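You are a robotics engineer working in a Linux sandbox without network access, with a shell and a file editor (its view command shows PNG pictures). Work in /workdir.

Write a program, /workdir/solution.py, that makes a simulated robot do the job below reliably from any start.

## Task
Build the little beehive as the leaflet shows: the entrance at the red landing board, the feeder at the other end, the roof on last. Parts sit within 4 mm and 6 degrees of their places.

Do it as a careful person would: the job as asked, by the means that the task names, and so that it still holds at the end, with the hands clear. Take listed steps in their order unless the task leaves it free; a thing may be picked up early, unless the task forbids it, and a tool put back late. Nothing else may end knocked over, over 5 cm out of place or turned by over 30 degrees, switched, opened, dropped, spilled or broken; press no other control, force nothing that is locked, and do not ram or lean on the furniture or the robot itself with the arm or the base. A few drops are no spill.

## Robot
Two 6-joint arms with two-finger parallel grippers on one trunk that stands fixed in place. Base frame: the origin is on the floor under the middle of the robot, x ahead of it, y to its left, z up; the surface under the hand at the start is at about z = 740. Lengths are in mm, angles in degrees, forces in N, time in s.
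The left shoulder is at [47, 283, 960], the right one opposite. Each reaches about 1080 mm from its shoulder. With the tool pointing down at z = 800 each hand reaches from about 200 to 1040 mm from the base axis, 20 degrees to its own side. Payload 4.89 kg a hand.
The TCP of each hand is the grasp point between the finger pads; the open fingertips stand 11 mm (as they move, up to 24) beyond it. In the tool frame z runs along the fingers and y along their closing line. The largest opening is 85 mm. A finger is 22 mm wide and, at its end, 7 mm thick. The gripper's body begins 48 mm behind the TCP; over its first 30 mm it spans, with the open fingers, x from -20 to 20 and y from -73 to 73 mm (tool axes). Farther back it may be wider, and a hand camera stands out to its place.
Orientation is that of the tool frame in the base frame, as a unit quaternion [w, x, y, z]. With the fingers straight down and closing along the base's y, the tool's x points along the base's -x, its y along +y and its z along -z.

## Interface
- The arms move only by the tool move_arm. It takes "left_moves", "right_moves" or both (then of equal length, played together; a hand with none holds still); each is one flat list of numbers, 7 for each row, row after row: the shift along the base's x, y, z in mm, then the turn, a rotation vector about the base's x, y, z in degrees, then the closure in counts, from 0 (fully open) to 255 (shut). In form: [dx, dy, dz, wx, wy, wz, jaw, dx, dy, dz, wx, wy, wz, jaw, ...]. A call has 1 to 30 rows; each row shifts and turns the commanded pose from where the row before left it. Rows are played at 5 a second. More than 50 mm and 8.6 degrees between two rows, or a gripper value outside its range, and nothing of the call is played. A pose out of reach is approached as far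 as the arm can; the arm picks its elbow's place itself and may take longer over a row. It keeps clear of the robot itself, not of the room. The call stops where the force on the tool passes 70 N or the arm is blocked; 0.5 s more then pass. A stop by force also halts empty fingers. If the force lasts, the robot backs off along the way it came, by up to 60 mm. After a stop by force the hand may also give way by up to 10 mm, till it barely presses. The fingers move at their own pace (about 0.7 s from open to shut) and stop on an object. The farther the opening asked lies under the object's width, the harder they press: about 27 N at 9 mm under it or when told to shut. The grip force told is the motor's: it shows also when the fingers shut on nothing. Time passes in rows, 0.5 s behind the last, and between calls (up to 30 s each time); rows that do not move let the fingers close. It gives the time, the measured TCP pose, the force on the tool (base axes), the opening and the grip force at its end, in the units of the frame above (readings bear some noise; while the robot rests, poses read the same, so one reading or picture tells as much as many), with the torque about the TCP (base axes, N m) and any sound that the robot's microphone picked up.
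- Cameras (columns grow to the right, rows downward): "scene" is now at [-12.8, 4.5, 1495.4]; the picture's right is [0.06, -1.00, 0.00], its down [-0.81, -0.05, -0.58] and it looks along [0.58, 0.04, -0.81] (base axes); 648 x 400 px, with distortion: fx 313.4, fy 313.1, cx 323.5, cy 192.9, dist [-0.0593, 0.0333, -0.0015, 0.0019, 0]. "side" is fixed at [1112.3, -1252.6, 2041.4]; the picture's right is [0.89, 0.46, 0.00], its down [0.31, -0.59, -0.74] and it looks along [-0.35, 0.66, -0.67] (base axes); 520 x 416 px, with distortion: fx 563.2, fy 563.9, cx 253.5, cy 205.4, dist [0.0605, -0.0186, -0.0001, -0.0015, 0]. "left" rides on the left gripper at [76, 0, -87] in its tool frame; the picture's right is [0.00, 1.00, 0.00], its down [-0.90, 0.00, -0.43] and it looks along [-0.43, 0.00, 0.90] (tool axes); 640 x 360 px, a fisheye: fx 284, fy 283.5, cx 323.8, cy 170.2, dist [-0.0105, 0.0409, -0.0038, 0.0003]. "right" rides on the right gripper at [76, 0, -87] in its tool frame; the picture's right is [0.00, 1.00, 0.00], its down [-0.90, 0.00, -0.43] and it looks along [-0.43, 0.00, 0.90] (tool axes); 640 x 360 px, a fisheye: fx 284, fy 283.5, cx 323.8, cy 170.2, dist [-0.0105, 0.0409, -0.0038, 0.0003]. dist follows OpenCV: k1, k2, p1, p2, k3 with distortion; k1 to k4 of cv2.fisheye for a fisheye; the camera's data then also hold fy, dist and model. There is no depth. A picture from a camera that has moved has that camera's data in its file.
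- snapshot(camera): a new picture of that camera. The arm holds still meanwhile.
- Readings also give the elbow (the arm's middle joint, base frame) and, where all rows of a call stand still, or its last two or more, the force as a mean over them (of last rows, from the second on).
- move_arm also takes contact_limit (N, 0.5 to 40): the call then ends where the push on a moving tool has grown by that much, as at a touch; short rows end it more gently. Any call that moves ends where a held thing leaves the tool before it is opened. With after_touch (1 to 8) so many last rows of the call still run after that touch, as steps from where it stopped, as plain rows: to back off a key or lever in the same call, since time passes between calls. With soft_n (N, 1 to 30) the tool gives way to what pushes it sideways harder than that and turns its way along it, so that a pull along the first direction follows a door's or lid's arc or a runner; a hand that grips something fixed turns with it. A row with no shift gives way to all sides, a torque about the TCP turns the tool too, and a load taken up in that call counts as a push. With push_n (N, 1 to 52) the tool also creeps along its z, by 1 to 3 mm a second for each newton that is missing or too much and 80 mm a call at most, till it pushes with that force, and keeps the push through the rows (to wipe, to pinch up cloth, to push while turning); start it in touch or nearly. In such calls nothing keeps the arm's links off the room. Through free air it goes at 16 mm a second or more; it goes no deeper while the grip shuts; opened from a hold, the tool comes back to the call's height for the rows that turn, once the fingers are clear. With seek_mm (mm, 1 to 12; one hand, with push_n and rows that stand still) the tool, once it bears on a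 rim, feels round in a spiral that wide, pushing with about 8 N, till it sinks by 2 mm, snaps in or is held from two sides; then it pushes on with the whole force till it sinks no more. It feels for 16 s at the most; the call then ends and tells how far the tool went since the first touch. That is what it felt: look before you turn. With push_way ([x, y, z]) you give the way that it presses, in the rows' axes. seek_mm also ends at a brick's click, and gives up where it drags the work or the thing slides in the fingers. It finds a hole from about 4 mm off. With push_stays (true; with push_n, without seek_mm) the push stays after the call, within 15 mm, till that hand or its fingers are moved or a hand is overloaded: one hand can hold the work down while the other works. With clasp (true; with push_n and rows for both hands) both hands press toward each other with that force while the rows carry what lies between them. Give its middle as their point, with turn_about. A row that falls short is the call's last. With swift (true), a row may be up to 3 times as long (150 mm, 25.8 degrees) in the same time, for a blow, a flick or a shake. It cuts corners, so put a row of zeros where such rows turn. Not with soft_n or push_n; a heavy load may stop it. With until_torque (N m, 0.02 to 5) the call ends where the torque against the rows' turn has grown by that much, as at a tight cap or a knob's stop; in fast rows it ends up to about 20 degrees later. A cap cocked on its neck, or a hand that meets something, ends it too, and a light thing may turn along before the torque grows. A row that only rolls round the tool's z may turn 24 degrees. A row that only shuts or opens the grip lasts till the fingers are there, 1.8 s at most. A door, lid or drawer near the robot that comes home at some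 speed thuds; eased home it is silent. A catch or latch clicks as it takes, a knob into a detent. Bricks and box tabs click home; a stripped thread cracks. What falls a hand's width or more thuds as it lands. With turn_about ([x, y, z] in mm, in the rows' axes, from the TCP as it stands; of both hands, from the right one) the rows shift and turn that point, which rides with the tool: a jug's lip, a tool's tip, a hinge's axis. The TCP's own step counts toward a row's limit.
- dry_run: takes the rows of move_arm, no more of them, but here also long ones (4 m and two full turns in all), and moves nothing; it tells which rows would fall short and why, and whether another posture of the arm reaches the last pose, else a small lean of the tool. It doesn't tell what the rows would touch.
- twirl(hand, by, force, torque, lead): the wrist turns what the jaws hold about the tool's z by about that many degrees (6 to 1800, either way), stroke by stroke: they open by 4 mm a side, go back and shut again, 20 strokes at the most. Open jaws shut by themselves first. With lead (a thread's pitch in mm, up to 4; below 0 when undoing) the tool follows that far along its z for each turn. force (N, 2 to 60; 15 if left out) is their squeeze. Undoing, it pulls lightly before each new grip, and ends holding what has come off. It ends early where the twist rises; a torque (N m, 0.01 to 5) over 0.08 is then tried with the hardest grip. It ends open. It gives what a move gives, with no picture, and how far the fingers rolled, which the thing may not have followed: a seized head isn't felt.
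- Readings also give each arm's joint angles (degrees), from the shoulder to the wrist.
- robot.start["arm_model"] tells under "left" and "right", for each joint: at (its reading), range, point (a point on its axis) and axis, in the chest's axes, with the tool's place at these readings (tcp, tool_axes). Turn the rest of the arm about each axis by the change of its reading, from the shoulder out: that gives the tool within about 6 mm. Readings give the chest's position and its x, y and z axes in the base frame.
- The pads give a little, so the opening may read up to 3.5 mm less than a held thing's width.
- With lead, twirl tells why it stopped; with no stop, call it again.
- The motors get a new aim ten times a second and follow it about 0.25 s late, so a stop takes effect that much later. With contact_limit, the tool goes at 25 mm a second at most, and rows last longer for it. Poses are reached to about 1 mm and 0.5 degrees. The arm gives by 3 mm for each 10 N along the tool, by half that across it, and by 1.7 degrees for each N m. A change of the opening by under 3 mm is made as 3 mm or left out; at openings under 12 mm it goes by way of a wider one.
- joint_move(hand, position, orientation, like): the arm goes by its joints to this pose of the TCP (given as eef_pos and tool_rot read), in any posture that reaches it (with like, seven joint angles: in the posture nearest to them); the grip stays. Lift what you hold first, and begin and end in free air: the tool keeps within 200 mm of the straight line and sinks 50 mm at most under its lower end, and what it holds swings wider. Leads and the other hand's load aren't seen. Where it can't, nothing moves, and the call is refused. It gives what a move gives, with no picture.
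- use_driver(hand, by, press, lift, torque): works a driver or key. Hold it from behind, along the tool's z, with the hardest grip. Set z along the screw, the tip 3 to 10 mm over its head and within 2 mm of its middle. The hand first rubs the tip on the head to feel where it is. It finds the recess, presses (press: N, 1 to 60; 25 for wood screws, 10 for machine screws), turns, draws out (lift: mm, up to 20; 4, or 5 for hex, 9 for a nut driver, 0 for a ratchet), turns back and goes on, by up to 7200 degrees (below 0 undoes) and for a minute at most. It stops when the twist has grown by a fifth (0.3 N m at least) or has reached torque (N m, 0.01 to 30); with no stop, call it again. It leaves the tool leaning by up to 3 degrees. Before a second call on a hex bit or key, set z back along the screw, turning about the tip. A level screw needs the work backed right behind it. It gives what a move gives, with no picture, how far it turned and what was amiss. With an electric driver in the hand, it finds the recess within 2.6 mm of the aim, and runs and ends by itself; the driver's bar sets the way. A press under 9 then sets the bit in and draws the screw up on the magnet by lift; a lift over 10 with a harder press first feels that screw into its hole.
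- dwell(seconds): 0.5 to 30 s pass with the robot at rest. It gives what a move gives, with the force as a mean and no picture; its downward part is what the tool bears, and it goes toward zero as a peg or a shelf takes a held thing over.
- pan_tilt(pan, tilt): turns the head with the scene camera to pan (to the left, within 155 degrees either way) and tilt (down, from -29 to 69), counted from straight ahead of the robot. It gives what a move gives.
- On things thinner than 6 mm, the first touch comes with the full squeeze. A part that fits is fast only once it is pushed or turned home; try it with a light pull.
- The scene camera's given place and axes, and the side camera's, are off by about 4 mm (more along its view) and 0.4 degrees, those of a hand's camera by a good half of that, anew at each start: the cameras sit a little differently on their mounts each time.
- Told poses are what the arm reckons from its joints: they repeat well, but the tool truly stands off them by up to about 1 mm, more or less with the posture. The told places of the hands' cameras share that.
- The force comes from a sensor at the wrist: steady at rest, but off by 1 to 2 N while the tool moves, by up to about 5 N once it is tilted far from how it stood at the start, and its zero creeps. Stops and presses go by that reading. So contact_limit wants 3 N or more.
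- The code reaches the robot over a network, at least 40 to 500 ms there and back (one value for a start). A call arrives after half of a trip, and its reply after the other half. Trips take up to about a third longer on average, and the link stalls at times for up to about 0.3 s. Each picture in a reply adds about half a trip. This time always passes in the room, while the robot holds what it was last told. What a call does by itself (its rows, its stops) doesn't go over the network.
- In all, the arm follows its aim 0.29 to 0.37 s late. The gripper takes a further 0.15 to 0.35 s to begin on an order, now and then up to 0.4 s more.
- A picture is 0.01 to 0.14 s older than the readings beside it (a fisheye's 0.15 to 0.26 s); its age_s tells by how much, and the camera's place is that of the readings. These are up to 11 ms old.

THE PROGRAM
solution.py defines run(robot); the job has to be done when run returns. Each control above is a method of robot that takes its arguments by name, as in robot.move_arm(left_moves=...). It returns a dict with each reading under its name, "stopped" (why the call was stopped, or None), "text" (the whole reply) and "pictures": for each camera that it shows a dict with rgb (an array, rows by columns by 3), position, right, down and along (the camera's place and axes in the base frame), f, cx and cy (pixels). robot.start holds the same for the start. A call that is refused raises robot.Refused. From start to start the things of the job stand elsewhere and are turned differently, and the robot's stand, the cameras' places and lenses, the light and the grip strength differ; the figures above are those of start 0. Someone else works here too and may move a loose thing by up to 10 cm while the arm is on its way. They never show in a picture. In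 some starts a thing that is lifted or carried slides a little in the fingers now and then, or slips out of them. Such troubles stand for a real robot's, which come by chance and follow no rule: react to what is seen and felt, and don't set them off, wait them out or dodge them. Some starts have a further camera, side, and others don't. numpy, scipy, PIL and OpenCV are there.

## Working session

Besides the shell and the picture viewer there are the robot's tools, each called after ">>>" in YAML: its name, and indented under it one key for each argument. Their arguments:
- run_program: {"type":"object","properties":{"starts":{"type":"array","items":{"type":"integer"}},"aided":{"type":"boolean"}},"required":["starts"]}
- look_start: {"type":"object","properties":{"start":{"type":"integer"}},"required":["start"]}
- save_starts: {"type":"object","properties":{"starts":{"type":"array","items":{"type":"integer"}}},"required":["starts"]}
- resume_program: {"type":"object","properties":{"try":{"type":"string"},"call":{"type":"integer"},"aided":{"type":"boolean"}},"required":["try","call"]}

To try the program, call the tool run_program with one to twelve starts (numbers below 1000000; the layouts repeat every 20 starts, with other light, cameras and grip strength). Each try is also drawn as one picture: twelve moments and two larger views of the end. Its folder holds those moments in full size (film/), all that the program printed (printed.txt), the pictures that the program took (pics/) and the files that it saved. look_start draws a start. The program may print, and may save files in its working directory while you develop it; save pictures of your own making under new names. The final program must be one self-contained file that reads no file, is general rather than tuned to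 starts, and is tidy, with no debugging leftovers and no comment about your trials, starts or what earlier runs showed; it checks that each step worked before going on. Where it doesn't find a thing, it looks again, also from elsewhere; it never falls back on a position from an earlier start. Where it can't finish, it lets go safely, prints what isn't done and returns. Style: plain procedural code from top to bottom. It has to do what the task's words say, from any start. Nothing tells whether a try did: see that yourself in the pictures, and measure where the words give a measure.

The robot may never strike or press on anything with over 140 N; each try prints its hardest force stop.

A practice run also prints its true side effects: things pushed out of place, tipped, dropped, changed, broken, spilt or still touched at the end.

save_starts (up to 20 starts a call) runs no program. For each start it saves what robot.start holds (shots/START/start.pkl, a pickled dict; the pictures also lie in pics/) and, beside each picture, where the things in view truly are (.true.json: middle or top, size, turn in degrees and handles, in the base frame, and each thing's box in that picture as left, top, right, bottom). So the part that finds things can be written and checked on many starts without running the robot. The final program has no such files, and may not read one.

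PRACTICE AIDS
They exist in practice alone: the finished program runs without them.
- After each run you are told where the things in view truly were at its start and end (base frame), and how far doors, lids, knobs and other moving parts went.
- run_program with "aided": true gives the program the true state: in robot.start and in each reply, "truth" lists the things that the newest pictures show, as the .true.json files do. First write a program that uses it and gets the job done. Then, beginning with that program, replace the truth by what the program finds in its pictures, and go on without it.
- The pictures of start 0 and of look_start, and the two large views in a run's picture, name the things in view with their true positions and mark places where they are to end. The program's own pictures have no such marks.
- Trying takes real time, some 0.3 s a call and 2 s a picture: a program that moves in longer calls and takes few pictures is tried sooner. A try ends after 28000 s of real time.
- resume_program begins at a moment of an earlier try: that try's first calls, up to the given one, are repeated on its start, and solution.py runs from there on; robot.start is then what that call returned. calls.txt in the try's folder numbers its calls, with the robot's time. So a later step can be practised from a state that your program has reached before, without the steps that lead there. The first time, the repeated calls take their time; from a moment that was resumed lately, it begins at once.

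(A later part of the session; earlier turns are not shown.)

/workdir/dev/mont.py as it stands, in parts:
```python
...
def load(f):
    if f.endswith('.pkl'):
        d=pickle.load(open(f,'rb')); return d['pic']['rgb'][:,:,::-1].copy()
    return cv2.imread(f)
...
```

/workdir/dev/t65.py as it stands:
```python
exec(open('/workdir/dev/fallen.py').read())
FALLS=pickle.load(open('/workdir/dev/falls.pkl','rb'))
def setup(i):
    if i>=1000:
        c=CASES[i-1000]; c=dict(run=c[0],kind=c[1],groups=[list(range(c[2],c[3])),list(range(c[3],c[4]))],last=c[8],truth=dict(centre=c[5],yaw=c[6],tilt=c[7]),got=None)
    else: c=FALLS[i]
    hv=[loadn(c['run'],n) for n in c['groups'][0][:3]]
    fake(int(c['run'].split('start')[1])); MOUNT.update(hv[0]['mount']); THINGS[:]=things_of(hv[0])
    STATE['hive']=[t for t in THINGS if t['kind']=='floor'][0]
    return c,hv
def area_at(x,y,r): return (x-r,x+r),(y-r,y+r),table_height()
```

View /workdir/v/a.png

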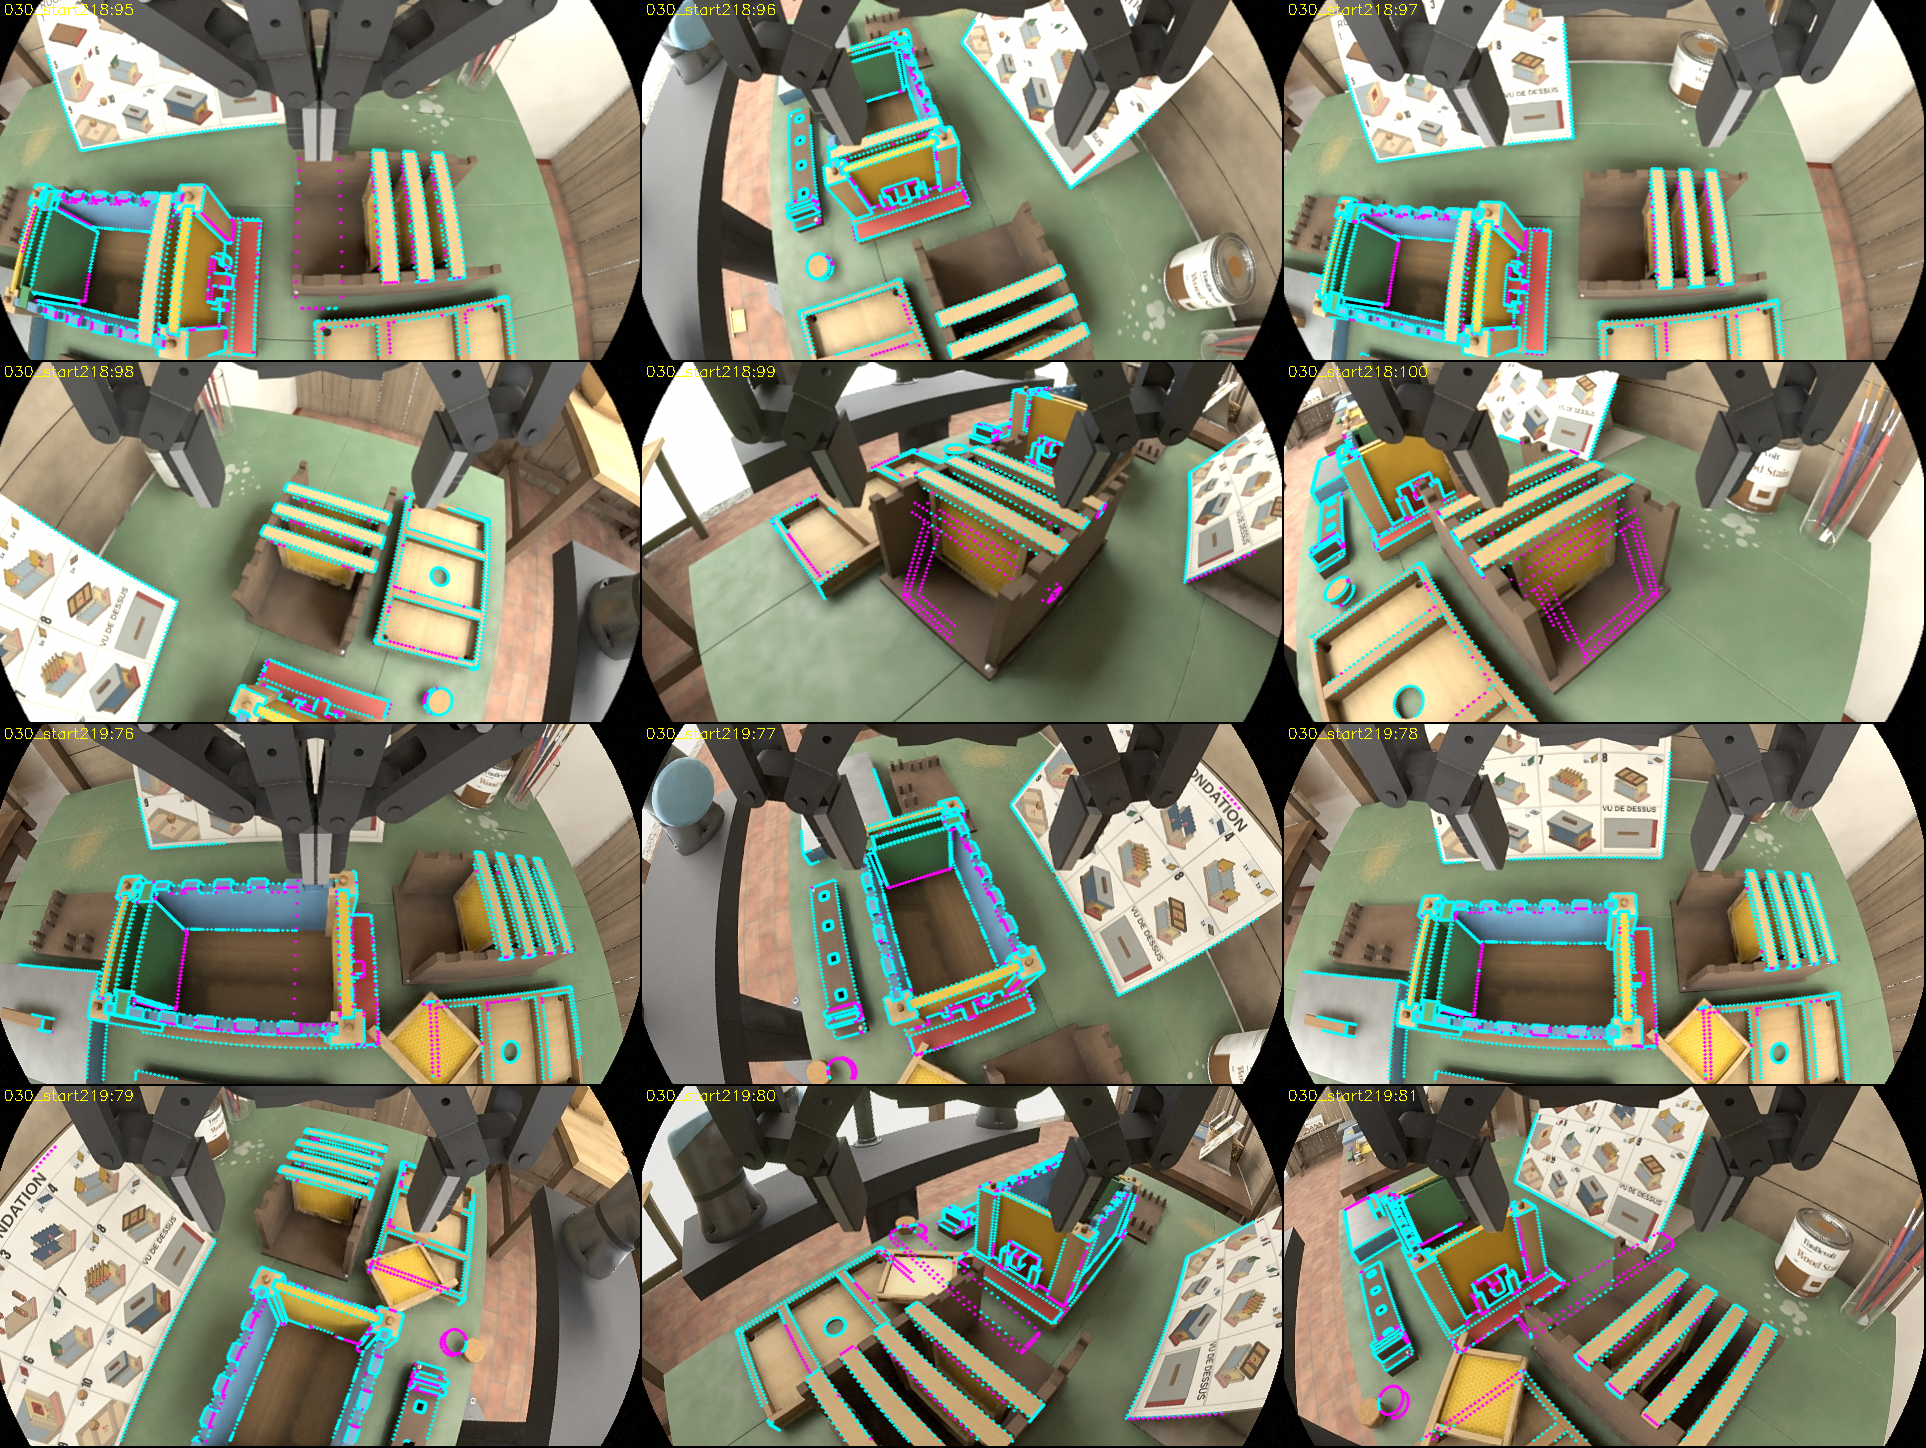

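```bash
cd /workdir && cat dev/fallen.py dev/t64.py dev/t67.py dev/t68.py; python - <<'E'
import pickle
F=pickle.load(open('/workdir/dev/falls.pkl','rb')); print(len(F)); 
for i,f in enumerate(F): print(i,str(f)[:170])
E
```

```text
import os; os.environ['OMP_NUM_THREADS']=os.environ['OPENBLAS_NUM_THREADS']='1'
exec(open('/workdir/dev/lib.py').read())
import re,time
cv2.setNumThreads(1)
CASES=[(os.path.basename(r),)+eval(l.split('CASE')[1]) for r in sorted(glob.glob('/workdir/runs/018_*')) for l in open(r+'/log.txt') if 'CASE' in l]
def odd(c): return c[4]>c[3] and (c[7]>2 or c[1]=='cork')
exec(open('/workdir/dev/lib.py').read())
import os,re
# library of falls: every search_for with a last-seen pose that follows a failed lower
out=[]
for r in sorted(glob.glob('/workdir/runs/0[12]*_start*')):
    if not os.path.exists(r+'/log.txt'): continue
    run=os.path.basename(r)
    if run<'016' or run[:3]=='018': continue
    L=open(r+'/log.txt').read().split('\n')
    for i,l in enumerate(L):
        m=re.search(r'> search_for \(([a-z ]+), (\[.*\])\)',l)
        if not m: continue
        back=' '.join(L[max(0,i-4):i])
        if '< lower False' not in back and 'sits False' not in back: continue
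        kind=m[1]; last=eval(m[2]); d=len(l[7:])-len(l[7:].lstrip()); j=i+1
        while j<len(L)-1 and not ('< search_for' in L[j]): j+=1
        groups=[[]]
        for x in L[i:j]:
            if '> confirmed' in x or '< confirmed' in x: groups.append([])
            k=re.search(r'LOOK (\d+)',x)
            if k: groups[-1].append(int(k[1]))
        groups=[g for g in groups if g]
        if not groups: continue
        conf=[x for x in L[i:j] if '< confirmed True' in x and '[' in x]; got=eval(re.search(r'(\[.*\])',conf[0])[1]) if conf else None
        k=i
        while k>0 and '> fit_part' not in L[k]: k-=1
        forced=any('DROP' in x for x in L[k:i])
        res=[x for x in L[j:] if '< fit_part' in x][:1]
        v=loadn(run,groups[0][min(1,len(groups[0])-1)]); tr=None
        if v['truth']:
            known=[middle_of(t) for t in things_of(v) if t['kind']==kind]
            name={'plain wall':'end wall','crown board':'crown','slide':'slide'}.get(kind,kind)
            c=[t for t in v['truth'] if name in t['name'] and 'rack' not in t['name'] and all(np.linalg.norm(k-t['centre'])>12 for k in known)]
            if c: tr=max(c,key=lambda t:(t['tilt']>2,-abs(t['centre'][2]-820)>-12 and -1 or 0,-np.linalg.norm(vec(*t['centre'][:2])-last[:2])))
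        out.append(dict(run=run,kind=kind,last=last,groups=groups,got=got,truth=tr,forced=forced,ok=bool(res and 'True' in res[0])))
pickle.dump(out,open('/workdir/dev/falls.pkl','wb'))
for n,c in sorted(enumerate(out),key=lambda e:e[1]['kind']):
    t=c['truth']
    print(n,c['run'].replace('_start','_'),c['kind'],'F' if c['forced'] else 'NAT','ok' if c['ok'] else 'FAIL',[len(g) for g in c['groups']][:5],'got',c['got'] and [round(x) for x in c['got']],'true',t and ([round(x) for x in t['centre']],t['yaw'],t['tilt']))
exec(open('/workdir/dev/t65.py').read())
def desc(p,c):
    t=c['truth']
    return '[%.2f off %s lean %.0f]'%(p['match'],'%.0f'%np.linalg.norm(middle_of(p)-t['centre']) if t else np.round(middle_of(p)).tolist(),lean_of(p['pose']))
def one(i):
    c,hv=setup(i); t=time.time(); kind=c['kind']; tr=c['truth']
    F=find(kind,hv,area_at(*c['last'][:2],200),THINGS,4,True)
    s='%d %s %s tilt %s (%.0fs) '%(i,c['run'].replace('_start','_'),kind,tr and tr['tilt'],time.time()-t)+''.join(desc(p,c) for p in F)
    mid=vec(*tr['centre']) if tr else middle_of(F[0]) if F else None
    for g in c['groups'][1:] if mid is not None else []:
        if not 2<=len(g)<=4: continue
        vs=[loadn(c['run'],n) for n in g]; aim=apply(vs[0]['tool'],(0,0,140))
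        if np.linalg.norm(aim[:2]-mid[:2])>60: continue
        t=time.time(); G=find(kind,vs+nearest_views(hv,mid,1),area_at(*aim[:2],60),THINGS,2,True)
        s+=' CLOSE(%.0fs) '%(time.time()-t)+''.join(desc(p,c) for p in G); break
    return s
if __name__=='__main__':
    from multiprocessing import Pool
    with Pool(2) as P:
        for s in P.imap(one,[int(a) for a in sys.argv[1:]],1): print(s,flush=True)
exec(open('/workdir/dev/t65.py').read())
def one(a):
    i,k=a; c,hv=setup(i); kind=c['kind']; tr=c['truth']; vs=[loadn(c['run'],n) for n in c['groups'][k]]; aim=apply(vs[0]['tool'],(0,0,140))
    g=things_of(vs[0])[-1]; t=time.time(); views=vs+nearest_views(hv,aim,1)
    P=[identify(kind,g['pose'],views,THINGS,True)]+find(kind,views,area_around(middle_of(g),50),THINGS,1,True); P=[identify(kind,p['pose'],views,THINGS,True) for p in P]
    return '%d/%d %s %s (%.0fs) '%(i,k,c['run'].replace('_start','_'),kind,time.time()-t)+''.join('[%.2f %s off %s lean %.0f low %.0f]'%(p['match'],p['kind'][:3],'%.0f'%np.linalg.norm(middle_of(p)-tr['centre']) if tr else np.round(middle_of(p)).tolist(),lean_of(p['pose']),apply(p['pose'],corners_of(p['model']['boxes']))[:,2].min()-740) for p in P)
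if __name__=='__main__':
    from multiprocessing import Pool
    with Pool(2) as P:
        for s in P.imap(one,[tuple(map(int,a.split('/'))) for a in sys.argv[1:]],1): print(s,flush=True)
114
0 {'run': '016_start42', 'kind': 'feeder', 'last': [661.3, -395.6, 913.1, -0.0, 0.4, -79.3], 'groups': [[73, 74, 75, 76, 77, 78, 79, 80, 81, 82, 83, 84, 85, 86, 87, 88, 89,
1 {'run': '016_start51', 'kind': 'crown board', 'last': [300.9, -245.2, 858.6, -0.4, 0.3, 95.3], 'groups': [[109, 110, 111]], 'got': None, 'truth': {'name': 'crown board', 
2 {'run': '016_start51', 'kind': 'roof', 'last': [434.7, 110.4, 927.1, 0.1, -0.1, -89.8], 'groups': [[134, 135, 136, 137, 138, 139, 140, 141, 142, 143, 144]], 'got': None, 
3 {'run': '016_start51', 'kind': 'roof', 'last': [434.8, 111.3, 926.5, 0.2, -0.0, -90.0], 'groups': [[149, 150, 151, 152, 153, 154, 155, 156, 157, 158, 159]], 'got': None, 
4 {'run': '019_start0', 'kind': 'post', 'last': [603.0, -107.6, 809.3, 0.1, 0.4, -89.6], 'groups': [[22, 23, 24], [25, 26], [27, 28, 29], [30, 31, 32, 33], [34, 35, 36, 37]
5 {'run': '019_start0', 'kind': 'post', 'last': [603.6, 128.4, 928.3, -0.1, -0.2, -0.2], 'groups': [[75, 76, 77], [78, 79, 80, 81], [82, 83, 84, 85], [86, 87, 88, 89], [90,
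6 {'run': '019_start0', 'kind': 'post', 'last': [468.9, 128.5, 928.9, 0.2, 0.0, 89.6], 'groups': [[103, 104, 105], [106, 107, 108]], 'got': None, 'truth': {'name': 'grooved
7 {'run': '019_start1', 'kind': 'post', 'last': [602.7, -157.4, 809.5, 0.0, 0.2, -90.0], 'groups': [[22, 23, 24], [25, 26, 27]], 'got': None, 'truth': {'name': 'grooved pos
8 {'run': '019_start1', 'kind': 'post', 'last': [602.4, 78.4, 929.4, -0.1, 0.1, 0.1], 'groups': [[37, 38, 39], [40, 41, 42, 43], [44, 45, 46], [47, 48, 49, 50], [51, 52, 53
9 {'run': '019_start1', 'kind': 'post', 'last': [467.9, 78.8, 927.9, -0.1, 0.1, 90.0], 'groups': [[67, 68, 69], [70, 71, 72]], 'got': None, 'truth': {'name': 'grooved post'
10 {'run': '019_start10', 'kind': 'post', 'last': [702.5, -108.7, 810.5, 0.2, 0.1, -89.8], 'groups': [[21, 22, 23], [24], [25, 26, 27], [28, 29, 30, 31, 32, 33, 34, 35], [36
11 {'run': '019_start10', 'kind': 'post', 'last': [702.8, 127.0, 929.5, -0.1, -0.2, -0.3], 'groups': [[49, 50, 51], [52, 53]], 'got': None, 'truth': {'name': 'grooved post',
12 {'run': '019_start13', 'kind': 'post', 'last': [503.6, -7.5, 808.5, 0.0, 0.3, -89.8], 'groups': [[21, 22, 23], [24, 25, 26, 27], [28, 29, 30, 31], [32, 33, 34, 35], [36, 
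13 {'run': '019_start13', 'kind': 'post', 'last': [503.9, 227.7, 927.8, -0.2, -0.2, 0.1], 'groups': [[91, 92, 93], [94, 95, 96, 97]], 'got': None, 'truth': {'name': 'grooved
14 {'run': '019_start3', 'kind': 'post', 'last': [502.8, -108.1, 809.2, 0.0, 0.2, -89.8], 'groups': [[21, 22, 23], [24, 25, 26]], 'got': None, 'truth': {'name': 'grooved pos
15 {'run': '019_start3', 'kind': 'post', 'last': [504.5, 127.9, 928.6, 0.0, -0.2, -0.5], 'groups': [[36, 37, 38], [39, 40, 41], [42, 43, 44], [45, 46, 47, 48, 49, 50, 51, 52
16 {'run': '019_start3', 'kind': 'post', 'last': [368.5, 128.1, 929.0, 0.1, -0.1, 90.3], 'groups': [[66, 67, 68], [69, 70, 71, 72]], 'got': None, 'truth': {'name': 'grooved 
17 {'run': '019_start4', 'kind': 'post', 'last': [702.6, -107.5, 810.0, 0.0, 0.2, -90.0], 'groups': [[21, 22, 23], [24, 25, 26], [27, 28, 29, 30], [31, 32, 33, 34, 35, 36, 3
18 {'run': '019_start4', 'kind': 'post', 'last': [701.9, 128.1, 929.7, -0.1, -0.1, -0.3], 'groups': [[52, 53, 54], [55, 56, 57], [58, 59, 60, 61], [62, 63, 64], [65, 66, 67,
19 {'run': '019_start6', 'kind': 'post', 'last': [552.5, -108.5, 810.2, -0.0, 0.2, -90.2], 'groups': [[21, 22, 23], [24, 25, 26]], 'got': None, 'truth': {'name': 'grooved po
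20 {'run': '019_start6', 'kind': 'post', 'last': [552.8, 128.6, 928.3, 0.2, -0.1, 0.2], 'groups': [[36, 37, 38], [39, 40, 41], [42, 43, 44, 45], [46, 47, 48], [49, 50], [51,
21 {'run': '019_start6', 'kind': 'post', 'last': [416.7, 128.9, 929.1, 0.3, -0.2, 90.2], 'groups': [[63, 64, 65], [66, 67, 68, 69]], 'got': None, 'truth': {'name': 'grooved 
22 {'run': '019_start7', 'kind': 'post', 'last': [552.4, -208.1, 810.1, 0.0, 0.0, -90.2], 'groups': [[23, 24, 25], [26, 27, 28, 29], [30, 31, 32, 33], [34, 35, 36, 37], [38,
23 {'run': '019_start7', 'kind': 'post', 'last': [553.8, 26.8, 928.8, -0.1, -0.2, -0.3], 'groups': [[93, 94, 95], [96, 97, 98, 99], [100, 101, 102], [103, 104, 105], [106, 1
24 {'run': '019_start7', 'kind': 'post', 'last': [420.7, 29.3, 929.6, -0.3, 0.0, 90.4], 'groups': [[130, 131, 132], [133, 134, 135]], 'got': None, 'truth': {'name': 'grooved
25 {'run': '020_start0', 'kind': 'side wall', 'last': [468.4, 9.9, 912.5, 0.1, 0.1, -89.8], 'groups': [[46, 47, 48, 49, 50, 51, 52, 53, 54, 55, 56], [57, 58, 59, 60]], 'got'
26 {'run': '020_start0', 'kind': 'side wall', 'last': [602.8, 10.0, 912.7, -0.2, -0.2, 90.3], 'groups': [[70, 71, 72, 73, 74, 75, 76, 77, 78, 79, 80], [81, 82, 83, 84]], 'go
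27 {'run': '020_start0', 'kind': 'feeder', 'last': [535.6, 102.4, 912.9, 0.3, 0.2, -0.3], 'groups': [[111, 112, 113, 114, 115, 116, 117, 118, 119, 120, 121], [122, 123, 124,
28 {'run': '020_start0', 'kind': 'frame', 'last': [536.4, -79.4, 912.0, -0.3, -0.0, 179.4], 'groups': [[135, 136, 137], [138, 139, 140, 141]], 'got': None, 'truth': {'name':
29 {'run': '020_start0', 'kind': 'frame', 'last': [535.1, 27.9, 912.8, 0.0, 0.2, 0.3], 'groups': [[156, 157, 158], [159, 160, 161, 162], [163, 164, 165, 166, 167, 168, 169, 
30 {'run': '020_start0', 'kind': 'crown board', 'last': [536.2, 10.6, 912.7, -0.2, 0.0, -90.0], 'groups': [[194, 195, 196, 197, 198, 199, 200, 201, 202, 203, 204], [205, 206
31 {'run': '020_start0', 'kind': 'roof', 'last': [537.8, 9.9, 927.2, -0.0, 0.2, 89.6], 'groups': [[235, 236, 237, 238, 239, 240, 241, 242, 243, 244, 245], [246, 247, 248, 24
32 {'run': '020_start11', 'kind': 'side wall', 'last': [369.1, 110.6, 913.7, -0.0, 0.2, -90.4], 'groups': [[46, 47, 48, 49, 50, 51, 52, 53, 54, 55, 56], [57, 58, 59, 60]], '
33 {'run': '020_start11', 'kind': 'side wall', 'last': [502.5, 109.7, 913.7, 0.2, 0.1, -89.9], 'groups': [[70, 71, 72, 73, 74, 75, 76, 77, 78, 79, 80], [81, 82, 83, 84]], 'g
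34 {'run': '020_start17', 'kind': 'side wall', 'last': [418.0, -90.7, 913.5, 0.2, 0.1, 89.8], 'groups': [[45, 46, 47, 48, 49, 50, 51, 52, 53, 54, 55], [56, 57, 58, 59]], 'go
35 {'run': '020_start17', 'kind': 'side wall', 'last': [552.1, -89.5, 912.9, 0.2, 0.0, 89.7], 'groups': [[69, 70, 71, 72, 73, 74, 75, 76, 77, 78, 79], [80, 81, 82, 83]], 'go
36 {'run': '020_start17', 'kind': 'feeder', 'last': [484.9, -0.2, 913.3, 0.1, 0.0, 0.0], 'groups': [[110, 111, 112, 113, 114, 115, 116, 117, 118, 119, 120], [121, 122, 123, 
37 {'run': '020_start17', 'kind': 'frame', 'last': [484.6, -180.7, 913.3, -0.1, -0.0, -0.3], 'groups': [[134, 135, 136], [137, 138, 139, 140], [141, 142, 143, 144, 145, 146,
38 {'run': '020_start17', 'kind': 'frame', 'last': [485.4, -70.9, 913.6, 0.2, -0.1, -0.0], 'groups': [[167, 168, 169], [170, 171, 172, 173], [174, 175, 176, 177], [178, 179,
39 {'run': '020_start17', 'kind': 'crown board', 'last': [484.8, -90.2, 913.1, 0.1, -0.2, 90.0], 'groups': [[209, 210, 211, 212, 213, 214, 215, 216, 217, 218, 219], [220, 22
40 {'run': '020_start17', 'kind': 'roof', 'last': [484.7, -89.5, 927.6, -0.1, 0.2, -90.0], 'groups': [[238, 239, 240, 241, 242, 243, 244, 245, 246, 247, 248], [249, 250, 251
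41 {'run': '020_start18', 'kind': 'side wall', 'last': [468.3, -39.7, 911.8, 0.0, -0.3, -90.3], 'groups': [[45, 46, 47, 48, 49, 50, 51, 52, 53, 54, 55], [56, 57, 58, 59]], '
42 {'run': '020_start18', 'kind': 'side wall', 'last': [602.1, -40.1, 912.3, 0.2, 0.1, 89.7], 'groups': [[69, 70, 71, 72, 73, 74, 75, 76, 77, 78, 79], [80, 81, 82, 83]], 'go
43 {'run': '020_start18', 'kind': 'feeder', 'last': [526.4, 53.3, 912.4, -0.1, -0.2, 2.3], 'groups': [[110, 111, 112, 113, 114, 115, 116, 117, 118, 119, 120], [121, 122, 123
44 {'run': '020_start18', 'kind': 'frame', 'last': [532.2, -127.1, 911.9, 0.1, -0.0, -178.3], 'groups': [[134, 135, 136], [137, 138, 139, 140], [141, 142, 143, 144, 145, 146
45 {'run': '020_start18', 'kind': 'frame', 'last': [528.5, -16.6, 912.9, 0.2, -0.2, -177.9], 'groups': [[167, 168, 169], [170, 171, 172, 173], [174, 175, 176, 177, 178, 179,
46 {'run': '020_start18', 'kind': 'crown board', 'last': [528.9, -35.1, 913.6, -0.1, 0.2, 92.1], 'groups': [[205, 206, 207, 208, 209, 210, 211, 212, 213, 214, 215], [216, 21
47 {'run': '020_start18', 'kind': 'roof', 'last': [531.8, -36.5, 928.6, 0.2, 0.2, -88.1], 'groups': [[236, 237, 238, 239, 240, 241, 242, 243, 244, 245, 246], [247, 248, 249,
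48 {'run': '020_start19', 'kind': 'side wall', 'last': [467.4, 8.5, 913.5, 0.1, -0.1, -89.8], 'groups': [[41, 42, 43, 44, 45, 46, 47, 48, 49, 50, 51], [52, 53, 54, 55]], 'go
49 {'run': '020_start19', 'kind': 'side wall', 'last': [600.7, 9.1, 912.2, 0.2, 0.1, 90.0], 'groups': [[65, 66, 67, 68, 69, 70, 71, 72, 73, 74, 75], [76, 77, 78, 79]], 'got'
50 {'run': '020_start19', 'kind': 'feeder', 'last': [534.6, 99.4, 912.8, 0.6, 0.2, -179.7], 'groups': [[106, 107, 108, 109, 110, 111, 112, 113, 114, 115, 116, 117, 118, 119,
51 {'run': '020_start3', 'kind': 'side wall', 'last': [368.6, 10.5, 913.0, -0.2, 0.2, -89.8], 'groups': [[41, 42, 43, 44, 45, 46, 47, 48, 49, 50, 51], [52, 53, 54, 55]], 'go
52 {'run': '020_start3', 'kind': 'side wall', 'last': [502.0, 9.3, 912.7, -0.2, 0.2, 90.0], 'groups': [[65, 66, 67, 68, 69, 70, 71, 72, 73, 74, 75], [76, 77, 78, 79]], 'got'
53 {'run': '020_start3', 'kind': 'feeder', 'last': [435.9, 99.4, 913.6, 0.1, 0.0, -0.2], 'groups': [[106, 107, 108, 109, 110, 111, 112, 113, 114, 115, 116], [117, 118, 119, 
54 {'run': '020_start3', 'kind': 'frame', 'last': [434.4, -79.5, 912.7, -0.1, -0.1, -0.2], 'groups': [[130, 131, 132], [133, 134, 135, 136]], 'got': None, 'truth': {'name': 
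55 {'run': '020_start3', 'kind': 'frame', 'last': [435.0, 29.0, 913.6, -0.1, -0.3, -0.3], 'groups': [[151, 152, 153], [154, 155, 156], [157, 158, 159], [160, 161, 162, 163, 
56 {'run': '020_start3', 'kind': 'crown board', 'last': [435.3, 10.7, 914.1, -0.2, -0.0, 90.1], 'groups': [[191, 192, 193, 194, 195, 196, 197, 198, 199, 200, 201], [202, 203
57 {'run': '020_start3', 'kind': 'roof', 'last': [434.2, 11.6, 927.6, -0.2, 0.0, 90.0], 'groups': [[229, 230, 231, 232, 233, 234, 235, 236, 237, 238, 239], [240, 241, 242]],
58 {'run': '020_start4', 'kind': 'side wall', 'last': [568.3, 9.4, 913.4, -0.1, 0.2, 89.8], 'groups': [[41, 42, 43, 44, 45, 46, 47, 48, 49, 50, 51], [52, 53, 54, 55]], 'got'
59 {'run': '020_start6', 'kind': 'side wall', 'last': [417.7, 9.8, 912.5, -0.1, 0.4, 90.1], 'groups': [[41, 42, 43, 44, 45, 46, 47, 48, 49, 50, 51], [52, 53, 54, 55]], 'got'
60 {'run': '020_start6', 'kind': 'side wall', 'last': [552.2, 9.7, 912.8, -0.2, 0.0, 90.1], 'groups': [[65, 66, 67, 68, 69, 70, 71, 72, 73, 74, 75], [76, 77, 78, 79]], 'got'
61 {'run': '020_start7', 'kind': 'side wall', 'last': [418.1, -89.0, 913.5, 0.4, -0.1, 90.3], 'groups': [[45, 46, 47, 48, 49, 50, 51, 52, 53, 54, 55, 56, 57, 58, 59, 60, 61,
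62 {'run': '020_start9', 'kind': 'side wall', 'last': [566.9, 10.7, 911.8, 0.4, 0.1, 90.5], 'groups': [[50, 51, 52, 53, 54, 55, 56, 57, 58, 59, 60], [61, 62, 63, 64]], 'got'
63 {'run': '020_start9', 'kind': 'side wall', 'last': [700.8, 10.5, 912.1, 0.2, -0.1, 89.8], 'groups': [[74, 75, 76, 77, 78, 79, 80, 81, 82, 83, 84], [85, 86, 87, 88], [89, 
64 {'run': '021_start63', 'kind': 'post', 'last': [270.0, 130.6, 901.7, 0.2, 0.1, -90.3], 'groups': [[21, 22, 23, 24, 25, 26, 27, 28, 29, 30, 31, 32, 33, 34, 35, 36, 37, 38,
65 {'run': '021_start71', 'kind': 'slide', 'last': [434.6, -16.0, 763.9, -0.0, -0.0, 0.0], 'groups': [[69, 70, 71, 72, 73, 74, 75]], 'got': None, 'truth': {'name': 'entrance
66 {'run': '021_start73', 'kind': 'roof', 'last': [358.6, 398.7, 927.0, 0.2, -0.1, -91.6], 'groups': [[110, 111, 112, 113, 114, 115]], 'got': None, 'truth': None, 'forced': 
67 {'run': '021_start79', 'kind': 'post', 'last': [602.6, -107.1, 763.0, 0.1, 0.0, -90.0], 'groups': [[24, 25, 26, 27, 28, 29, 30, 31, 32, 33, 34, 35, 36, 37, 38, 39, 40, 41
68 {'run': '021_start79', 'kind': 'post', 'last': [629.5, -108.8, 763.7, 0.0, -0.0, -83.0], 'groups': [[99, 100, 101, 102, 103, 104, 105]], 'got': None, 'truth': {'name': 'g
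69 {'run': '022_start101', 'kind': 'side wall', 'last': [601.6, -41.1, 912.1, -0.1, 0.1, 90.0], 'groups': [[55, 56, 57, 58, 59, 60, 61, 62, 63, 64, 65], [66, 67, 68, 69]], '
70 {'run': '022_start63', 'kind': 'plain wall', 'last': [467.5, 378.0, 912.3, -0.2, 0.0, 93.6], 'groups': [[51, 52, 53], [54, 55, 56, 57], [58, 59, 60, 61], [62, 63, 64, 65]
71 {'run': '024_start23', 'kind': 'side wall', 'last': [369.2, 9.4, 913.4, -0.3, 0.3, 90.0], 'groups': [[41, 42, 43, 44, 45, 46, 47, 48, 49, 50, 51], [52, 53, 54, 55]], 'got
72 {'run': '024_start23', 'kind': 'plain wall', 'last': [435.3, 128.5, 912.7, -0.1, 0.3, 179.7], 'groups': [[80, 81, 82], [83, 84, 85, 86], [87, 88, 89, 90], [91, 92, 93, 94
73 {'run': '024_start23', 'kind': 'entrance wall', 'last': [434.6, -108.1, 912.6, -0.3, -0.0, -0.2], 'groups': [[148, 149, 150, 151, 152, 153, 154, 155, 156, 157, 158], [159
74 {'run': '024_start24', 'kind': 'side wall', 'last': [569.3, 9.0, 912.8, -0.2, 0.2, 89.6], 'groups': [[41, 42, 43, 44, 45, 46, 47, 48, 49, 50, 51], [52, 53, 54, 55]], 'got
75 {'run': '024_start24', 'kind': 'plain wall', 'last': [635.6, 128.1, 912.2, -0.2, 0.2, 179.3], 'groups': [[70, 71, 72, 73, 74, 75, 76, 77, 78, 79, 80], [81, 82, 83, 84]], 
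76 {'run': '024_start24', 'kind': 'entrance wall', 'last': [634.6, -109.2, 912.7, -0.0, 0.0, -0.3], 'groups': [[118, 119, 120, 121, 122, 123, 124, 125, 126, 127, 128], [129,
77 {'run': '024_start25', 'kind': 'side wall', 'last': [467.2, 10.4, 913.0, 0.2, 0.0, -90.3], 'groups': [[41, 42, 43, 44, 45, 46, 47, 48, 49, 50, 51], [52, 53, 54, 55]], 'go
78 {'run': '024_start25', 'kind': 'plain wall', 'last': [534.1, 128.8, 912.6, -0.1, -0.3, -180.0], 'groups': [[70, 71, 72], [73, 74, 75, 76], [77, 78, 79, 80, 81, 82, 83, 84
79 {'run': '024_start25', 'kind': 'entrance wall', 'last': [534.0, -107.6, 912.8, 0.2, 0.2, -0.2], 'groups': [[108, 109, 110, 111, 112, 113, 114, 115, 116, 117, 118], [119, 
80 {'run': '024_start26', 'kind': 'side wall', 'last': [417.2, 10.4, 912.1, -0.2, 0.1, -89.7], 'groups': [[41, 42, 43, 44, 45, 46, 47, 48, 49, 50, 51], [52, 53, 54, 55]], 'g
81 {'run': '024_start26', 'kind': 'plain wall', 'last': [483.5, 127.4, 912.6, 0.0, -0.2, -180.0], 'groups': [[70, 71, 72], [73, 74, 75, 76]], 'got': [508.8, 291.9, 802.5, 85
82 {'run': '024_start26', 'kind': 'plain wall', 'last': [483.6, 128.5, 785.4, 0.0, 4.8, 0.1], 'groups': [[116, 117, 118, 119, 120, 121, 122, 123, 124, 125, 126, 127, 128, 12
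83 {'run': '024_start27', 'kind': 'post', 'last': [385.8, -169.0, 929.3, -0.1, -0.2, -151.5], 'groups': [[53, 54, 55], [56, 57, 58, 59]], 'got': [375.3, -152.8, 756.3, -9.9,
84 {'run': '024_start28', 'kind': 'side wall', 'last': [368.1, 10.1, 912.7, -0.2, -0.2, 90.0], 'groups': [[41, 42, 43, 44, 45, 46, 47, 48, 49, 50, 51], [52, 53, 54, 55]], 'g
85 {'run': '024_start28', 'kind': 'plain wall', 'last': [433.7, 127.1, 912.5, 0.2, 0.1, -179.8], 'groups': [[86, 87, 88], [89, 90, 91, 92]], 'got': [448.5, 238.8, 755.8, 9.3
86 {'run': '024_start28', 'kind': 'entrance wall', 'last': [434.5, -107.5, 912.1, -0.0, 0.0, -0.1], 'groups': [[120, 121, 122, 123, 124, 125, 126, 127, 128, 129, 130], [131,
87 {'run': '024_start30', 'kind': 'side wall', 'last': [568.6, 9.4, 913.2, 0.2, -0.1, -90.4], 'groups': [[41, 42, 43, 44, 45, 46, 47, 48, 49, 50, 51], [52, 53, 54, 55]], 'go
88 {'run': '024_start30', 'kind': 'plain wall', 'last': [634.4, 126.8, 912.4, 0.2, -0.1, 180.0], 'groups': [[89, 90, 91], [92, 93, 94, 95], [96, 97, 98, 99], [100, 101, 102,
89 {'run': '024_start30', 'kind': 'entrance wall', 'last': [634.4, -106.8, 913.4, 0.2, -0.2, -0.2], 'groups': [[155, 156, 157, 158, 159, 160, 161, 162, 163, 164, 165], [166,
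90 {'run': '024_start33', 'kind': 'side wall', 'last': [367.1, 109.9, 913.1, 0.2, -0.1, 90.3], 'groups': [[41, 42, 43, 44, 45, 46, 47, 48, 49, 50, 51], [52, 53, 54, 55]], 'g
91 {'run': '024_start33', 'kind': 'plain wall', 'last': [434.7, 228.1, 912.9, 0.1, 0.1, 179.7], 'groups': [[70, 71, 72], [73, 74, 75, 76], [77, 78, 79, 80, 81, 82, 83, 84], 
92 {'run': '024_start33', 'kind': 'entrance wall', 'last': [434.2, -8.3, 912.5, 0.1, 0.2, -0.3], 'groups': [[141, 142, 143, 144, 145, 146, 147, 148, 149, 150, 151], [152, 15
93 {'run': '025_start20', 'kind': 'feeder', 'last': [562.7, -80.7, 912.8, 0.1, -0.1, 100.0], 'groups': [[73, 74, 75], [76, 77, 78, 79], [80, 81, 82, 83], [84, 85, 86, 87], [
94 {'run': '025_start20', 'kind': 'frame', 'last': [602.0, -261.2, 864.8, 0.0, 0.0, 0.3], 'groups': [[197, 198, 199], [200, 201, 202, 203]], 'got': [602.0, -368.0, 753.7, -0
95 {'run': '025_start20', 'kind': 'crown board', 'last': [464.4, -189.7, 912.7, -0.1, 0.0, -89.5], 'groups': [[238, 239, 240], [241, 242, 243, 244]], 'got': [425.1, -255.1, 
96 {'run': '025_start20', 'kind': 'roof', 'last': [423.1, 270.9, 928.5, 0.3, -0.2, -89.7], 'groups': [[271, 272, 273], [274, 275, 276, 277]], 'got': [393.5, 321.3, 740.3, 0.
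97 {'run': '025_start23', 'kind': 'feeder', 'last': [501.3, -225.6, 913.4, 0.5, 0.2, 179.8], 'groups': [[68, 69, 70], [71, 72, 73, 74]], 'got': [510.9, -233.3, 756.1, -0.1, 
98 {'run': '025_start23', 'kind': 'frame', 'last': [496.8, -260.8, 864.8, -0.1, 0.2, -0.8], 'groups': [[89, 90, 91], [92, 93, 94, 95]], 'got': [502.4, -332.6, 754.0, 0.2, -0
99 {'run': '025_start23', 'kind': 'crown board', 'last': [314.3, -348.9, 913.0, -0.1, 0.0, 87.0], 'groups': [[130, 131, 132], [133, 134, 135]], 'got': [313.3, -349.4, 739.8,
100 {'run': '025_start23', 'kind': 'roof', 'last': [338.6, 342.2, 880.9, 0.2, 0.0, -90.8], 'groups': [[152, 153, 154], [155, 156, 157]], 'got': [339.9, 342.8, 739.8, 0.1, -0.
101 {'run': '025_start24', 'kind': 'post', 'last': [701.0, -107.7, 908.6, -0.1, -0.1, -89.8], 'groups': [[21, 22, 23], [24, 25, 26, 27]], 'got': [666.7, -87.6, 777.5, 69.1, 8
102 {'run': '025_start24', 'kind': 'feeder', 'last': [644.2, 73.0, 912.4, 0.3, 0.1, -17.4], 'groups': [[84, 85, 86], [87, 88, 89, 90]], 'got': [634.6, 65.9, 763.7, 0.0, 0.0, 
103 {'run': '025_start24', 'kind': 'frame', 'last': [650.6, -23.3, 912.4, 0.2, 0.0, -0.2], 'groups': [[107, 108, 109], [110, 111, 112, 113], [114, 115, 116, 117], [118, 119, 
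104 {'run': '025_start27', 'kind': 'feeder', 'last': [548.8, -294.7, 912.7, 0.4, -0.5, -163.0], 'groups': [[90, 91, 92], [93, 94, 95, 96]], 'got': [552.0, -324.7, 751.5, -0.3
105 {'run': '025_start27', 'kind': 'frame', 'last': [518.4, -196.8, 911.8, -0.1, 0.1, 0.2], 'groups': [[111, 112, 113], [114, 115, 116, 117]], 'got': [552.2, -396.8, 753.7, 0
106 {'run': '025_start27', 'kind': 'crown board', 'last': [346.1, -425.9, 869.4, 0.0, 0.2, -86.6], 'groups': [[172, 173, 174], [175, 176, 177]], 'got': [345.4, -424.3, 739.5,
107 {'run': '025_start27', 'kind': 'roof', 'last': [433.1, 62.1, 928.0, -0.2, -0.4, 10.0], 'groups': [[194, 195, 196], [197, 198, 199], [200, 201, 202, 203, 204, 205, 206, 20
108 {'run': '025_start31', 'kind': 'feeder', 'last': [463.1, 107.2, 913.4, 0.1, -0.3, -51.6], 'groups': [[71, 72, 73, 74, 75, 76, 77, 78, 79, 80, 81, 82, 83, 84, 85, 86, 87, 
109 {'run': '025_start31', 'kind': 'frame', 'last': [433.9, 165.0, 911.8, 0.2, -0.0, 0.2], 'groups': [[115, 116, 117], [118, 119, 120, 121], [122, 123, 124, 125], [126, 127, 
110 {'run': '025_start33', 'kind': 'feeder', 'last': [471.5, 71.7, 912.1, 0.2, 0.5, -72.1], 'groups': [[68, 69, 70, 71, 72, 73, 74, 75, 76, 77, 78], [79, 80, 81, 82]], 'got':
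111 {'run': '025_start33', 'kind': 'frame', 'last': [452.9, 29.3, 912.3, -0.0, -0.1, -179.8], 'groups': [[102, 103, 104], [105, 106, 107, 108]], 'got': [586.0, 81.6, 747.8, 8
112 {'run': '025_start33', 'kind': 'crown board', 'last': [321.4, -205.4, 913.4, 0.2, -0.1, 92.2], 'groups': [[140, 141, 142], [143, 144, 145]], 'got': [314.2, -225.3, 739.6,
113 {'run': '025_start33', 'kind': 'roof', 'last': [421.0, 163.2, 929.5, -1.3, 3.5, 121.5], 'groups': [[162, 163, 164], [165, 166, 167, 168], [169, 170, 171, 172, 173, 174, 1
```

```bash
cd /workdir && cat dev/t65.py; sed -i "s#runs/0\[12\]\*_start#runs/0[123]*_start#" dev/t64.py; python dev/t64.py | sort -n | awk '$1>=114' | cut -c1-170; nproc
```

```text
exec(open('/workdir/dev/fallen.py').read())
FALLS=pickle.load(open('/workdir/dev/falls.pkl','rb'))
def setup(i):
    if i>=1000:
        c=CASES[i-1000]; c=dict(run=c[0],kind=c[1],groups=[list(range(c[2],c[3])),list(range(c[3],c[4]))],last=c[8],truth=dict(centre=c[5],yaw=c[6],tilt=c[7]),got=None)
    else: c=FALLS[i]
    hv=[loadn(c['run'],n) for n in c['groups'][0][:3]]
    fake(int(c['run'].split('start')[1])); MOUNT.update(hv[0]['mount']); THINGS[:]=things_of(hv[0])
    STATE['hive']=[t for t in THINGS if t['kind']=='floor'][0]
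    return c,hv
def area_at(x,y,r): return (x-r,x+r),(y-r,y+r),table_height()
114 028_120 post F ok [3, 4] got [497, 40, 778, 24, 90, -27] true ([529, 0, 778], -132.0, 90)
115 028_120 side wall F FAIL [3, 4] got [602, 10, 874, 180, 0, 90] true ([602, 10, 819], -90.0, 0)
116 028_120 side wall F FAIL [3, 4, 4, 3, 4] got None true ([606, -27, 839], 91.0, 169)
117 028_123 post F ok [3, 3, 4] got [420, 109, 780, 0, 0, -33] true ([420, 108, 831], -32.0, 0)
118 028_123 side wall F ok [3, 4] got [515, 185, 764, 6, 13, -68] true ([515, 171, 818], -68.0, 15)
119 028_123 plain wall F FAIL [3, 4] got [467, 248, 748, 5, 0, 90] true ([392, 220, 782], -92.0, 90)
120 028_124 post F ok [3, 4] got [518, -12, 772, -108, 90, 57] true ([468, 2, 772], 74.0, 90)
121 028_124 side wall F ok [3, 4] got [717, 272, 780, 102, 7, 98] true ([770, 278, 769], -82.0, 102)
122 028_124 plain wall F ok [3, 4, 4] got [478, 230, 785, 99, -6, 32] true ([507, 185, 776], -148.0, 82)
123 028_131 post F ok [3, 4] got [395, 110, 777, 80, 90, 16] true ([417, 62, 778], -139.0, 90)
124 028_131 side wall F ok [3, 4] got [516, 379, 747, 0, 0, -97] true ([517, 378, 803], -97.0, 0)
125 028_131 plain wall F FAIL [3, 4] got [467, 349, 748, 5, 0, 90] true ([288, 283, 775], -162.0, 80)
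126 030_218 post NAT ok [3, 4] got [338, -28, 772, 57, 90, 9] true ([373, -66, 772], -150.0, 90)
127 030_218 frame NAT ok [3, 4, 4, 4, 3] got [585, -368, 770, -5, 0, 0] true ([-446, -131, 8], -2.0, 90)
128 030_219 frame NAT ok [3, 4] got [584, -312, 770, -5, 0, 180] true ([443, -224, 771], 135.0, 89)
2
```

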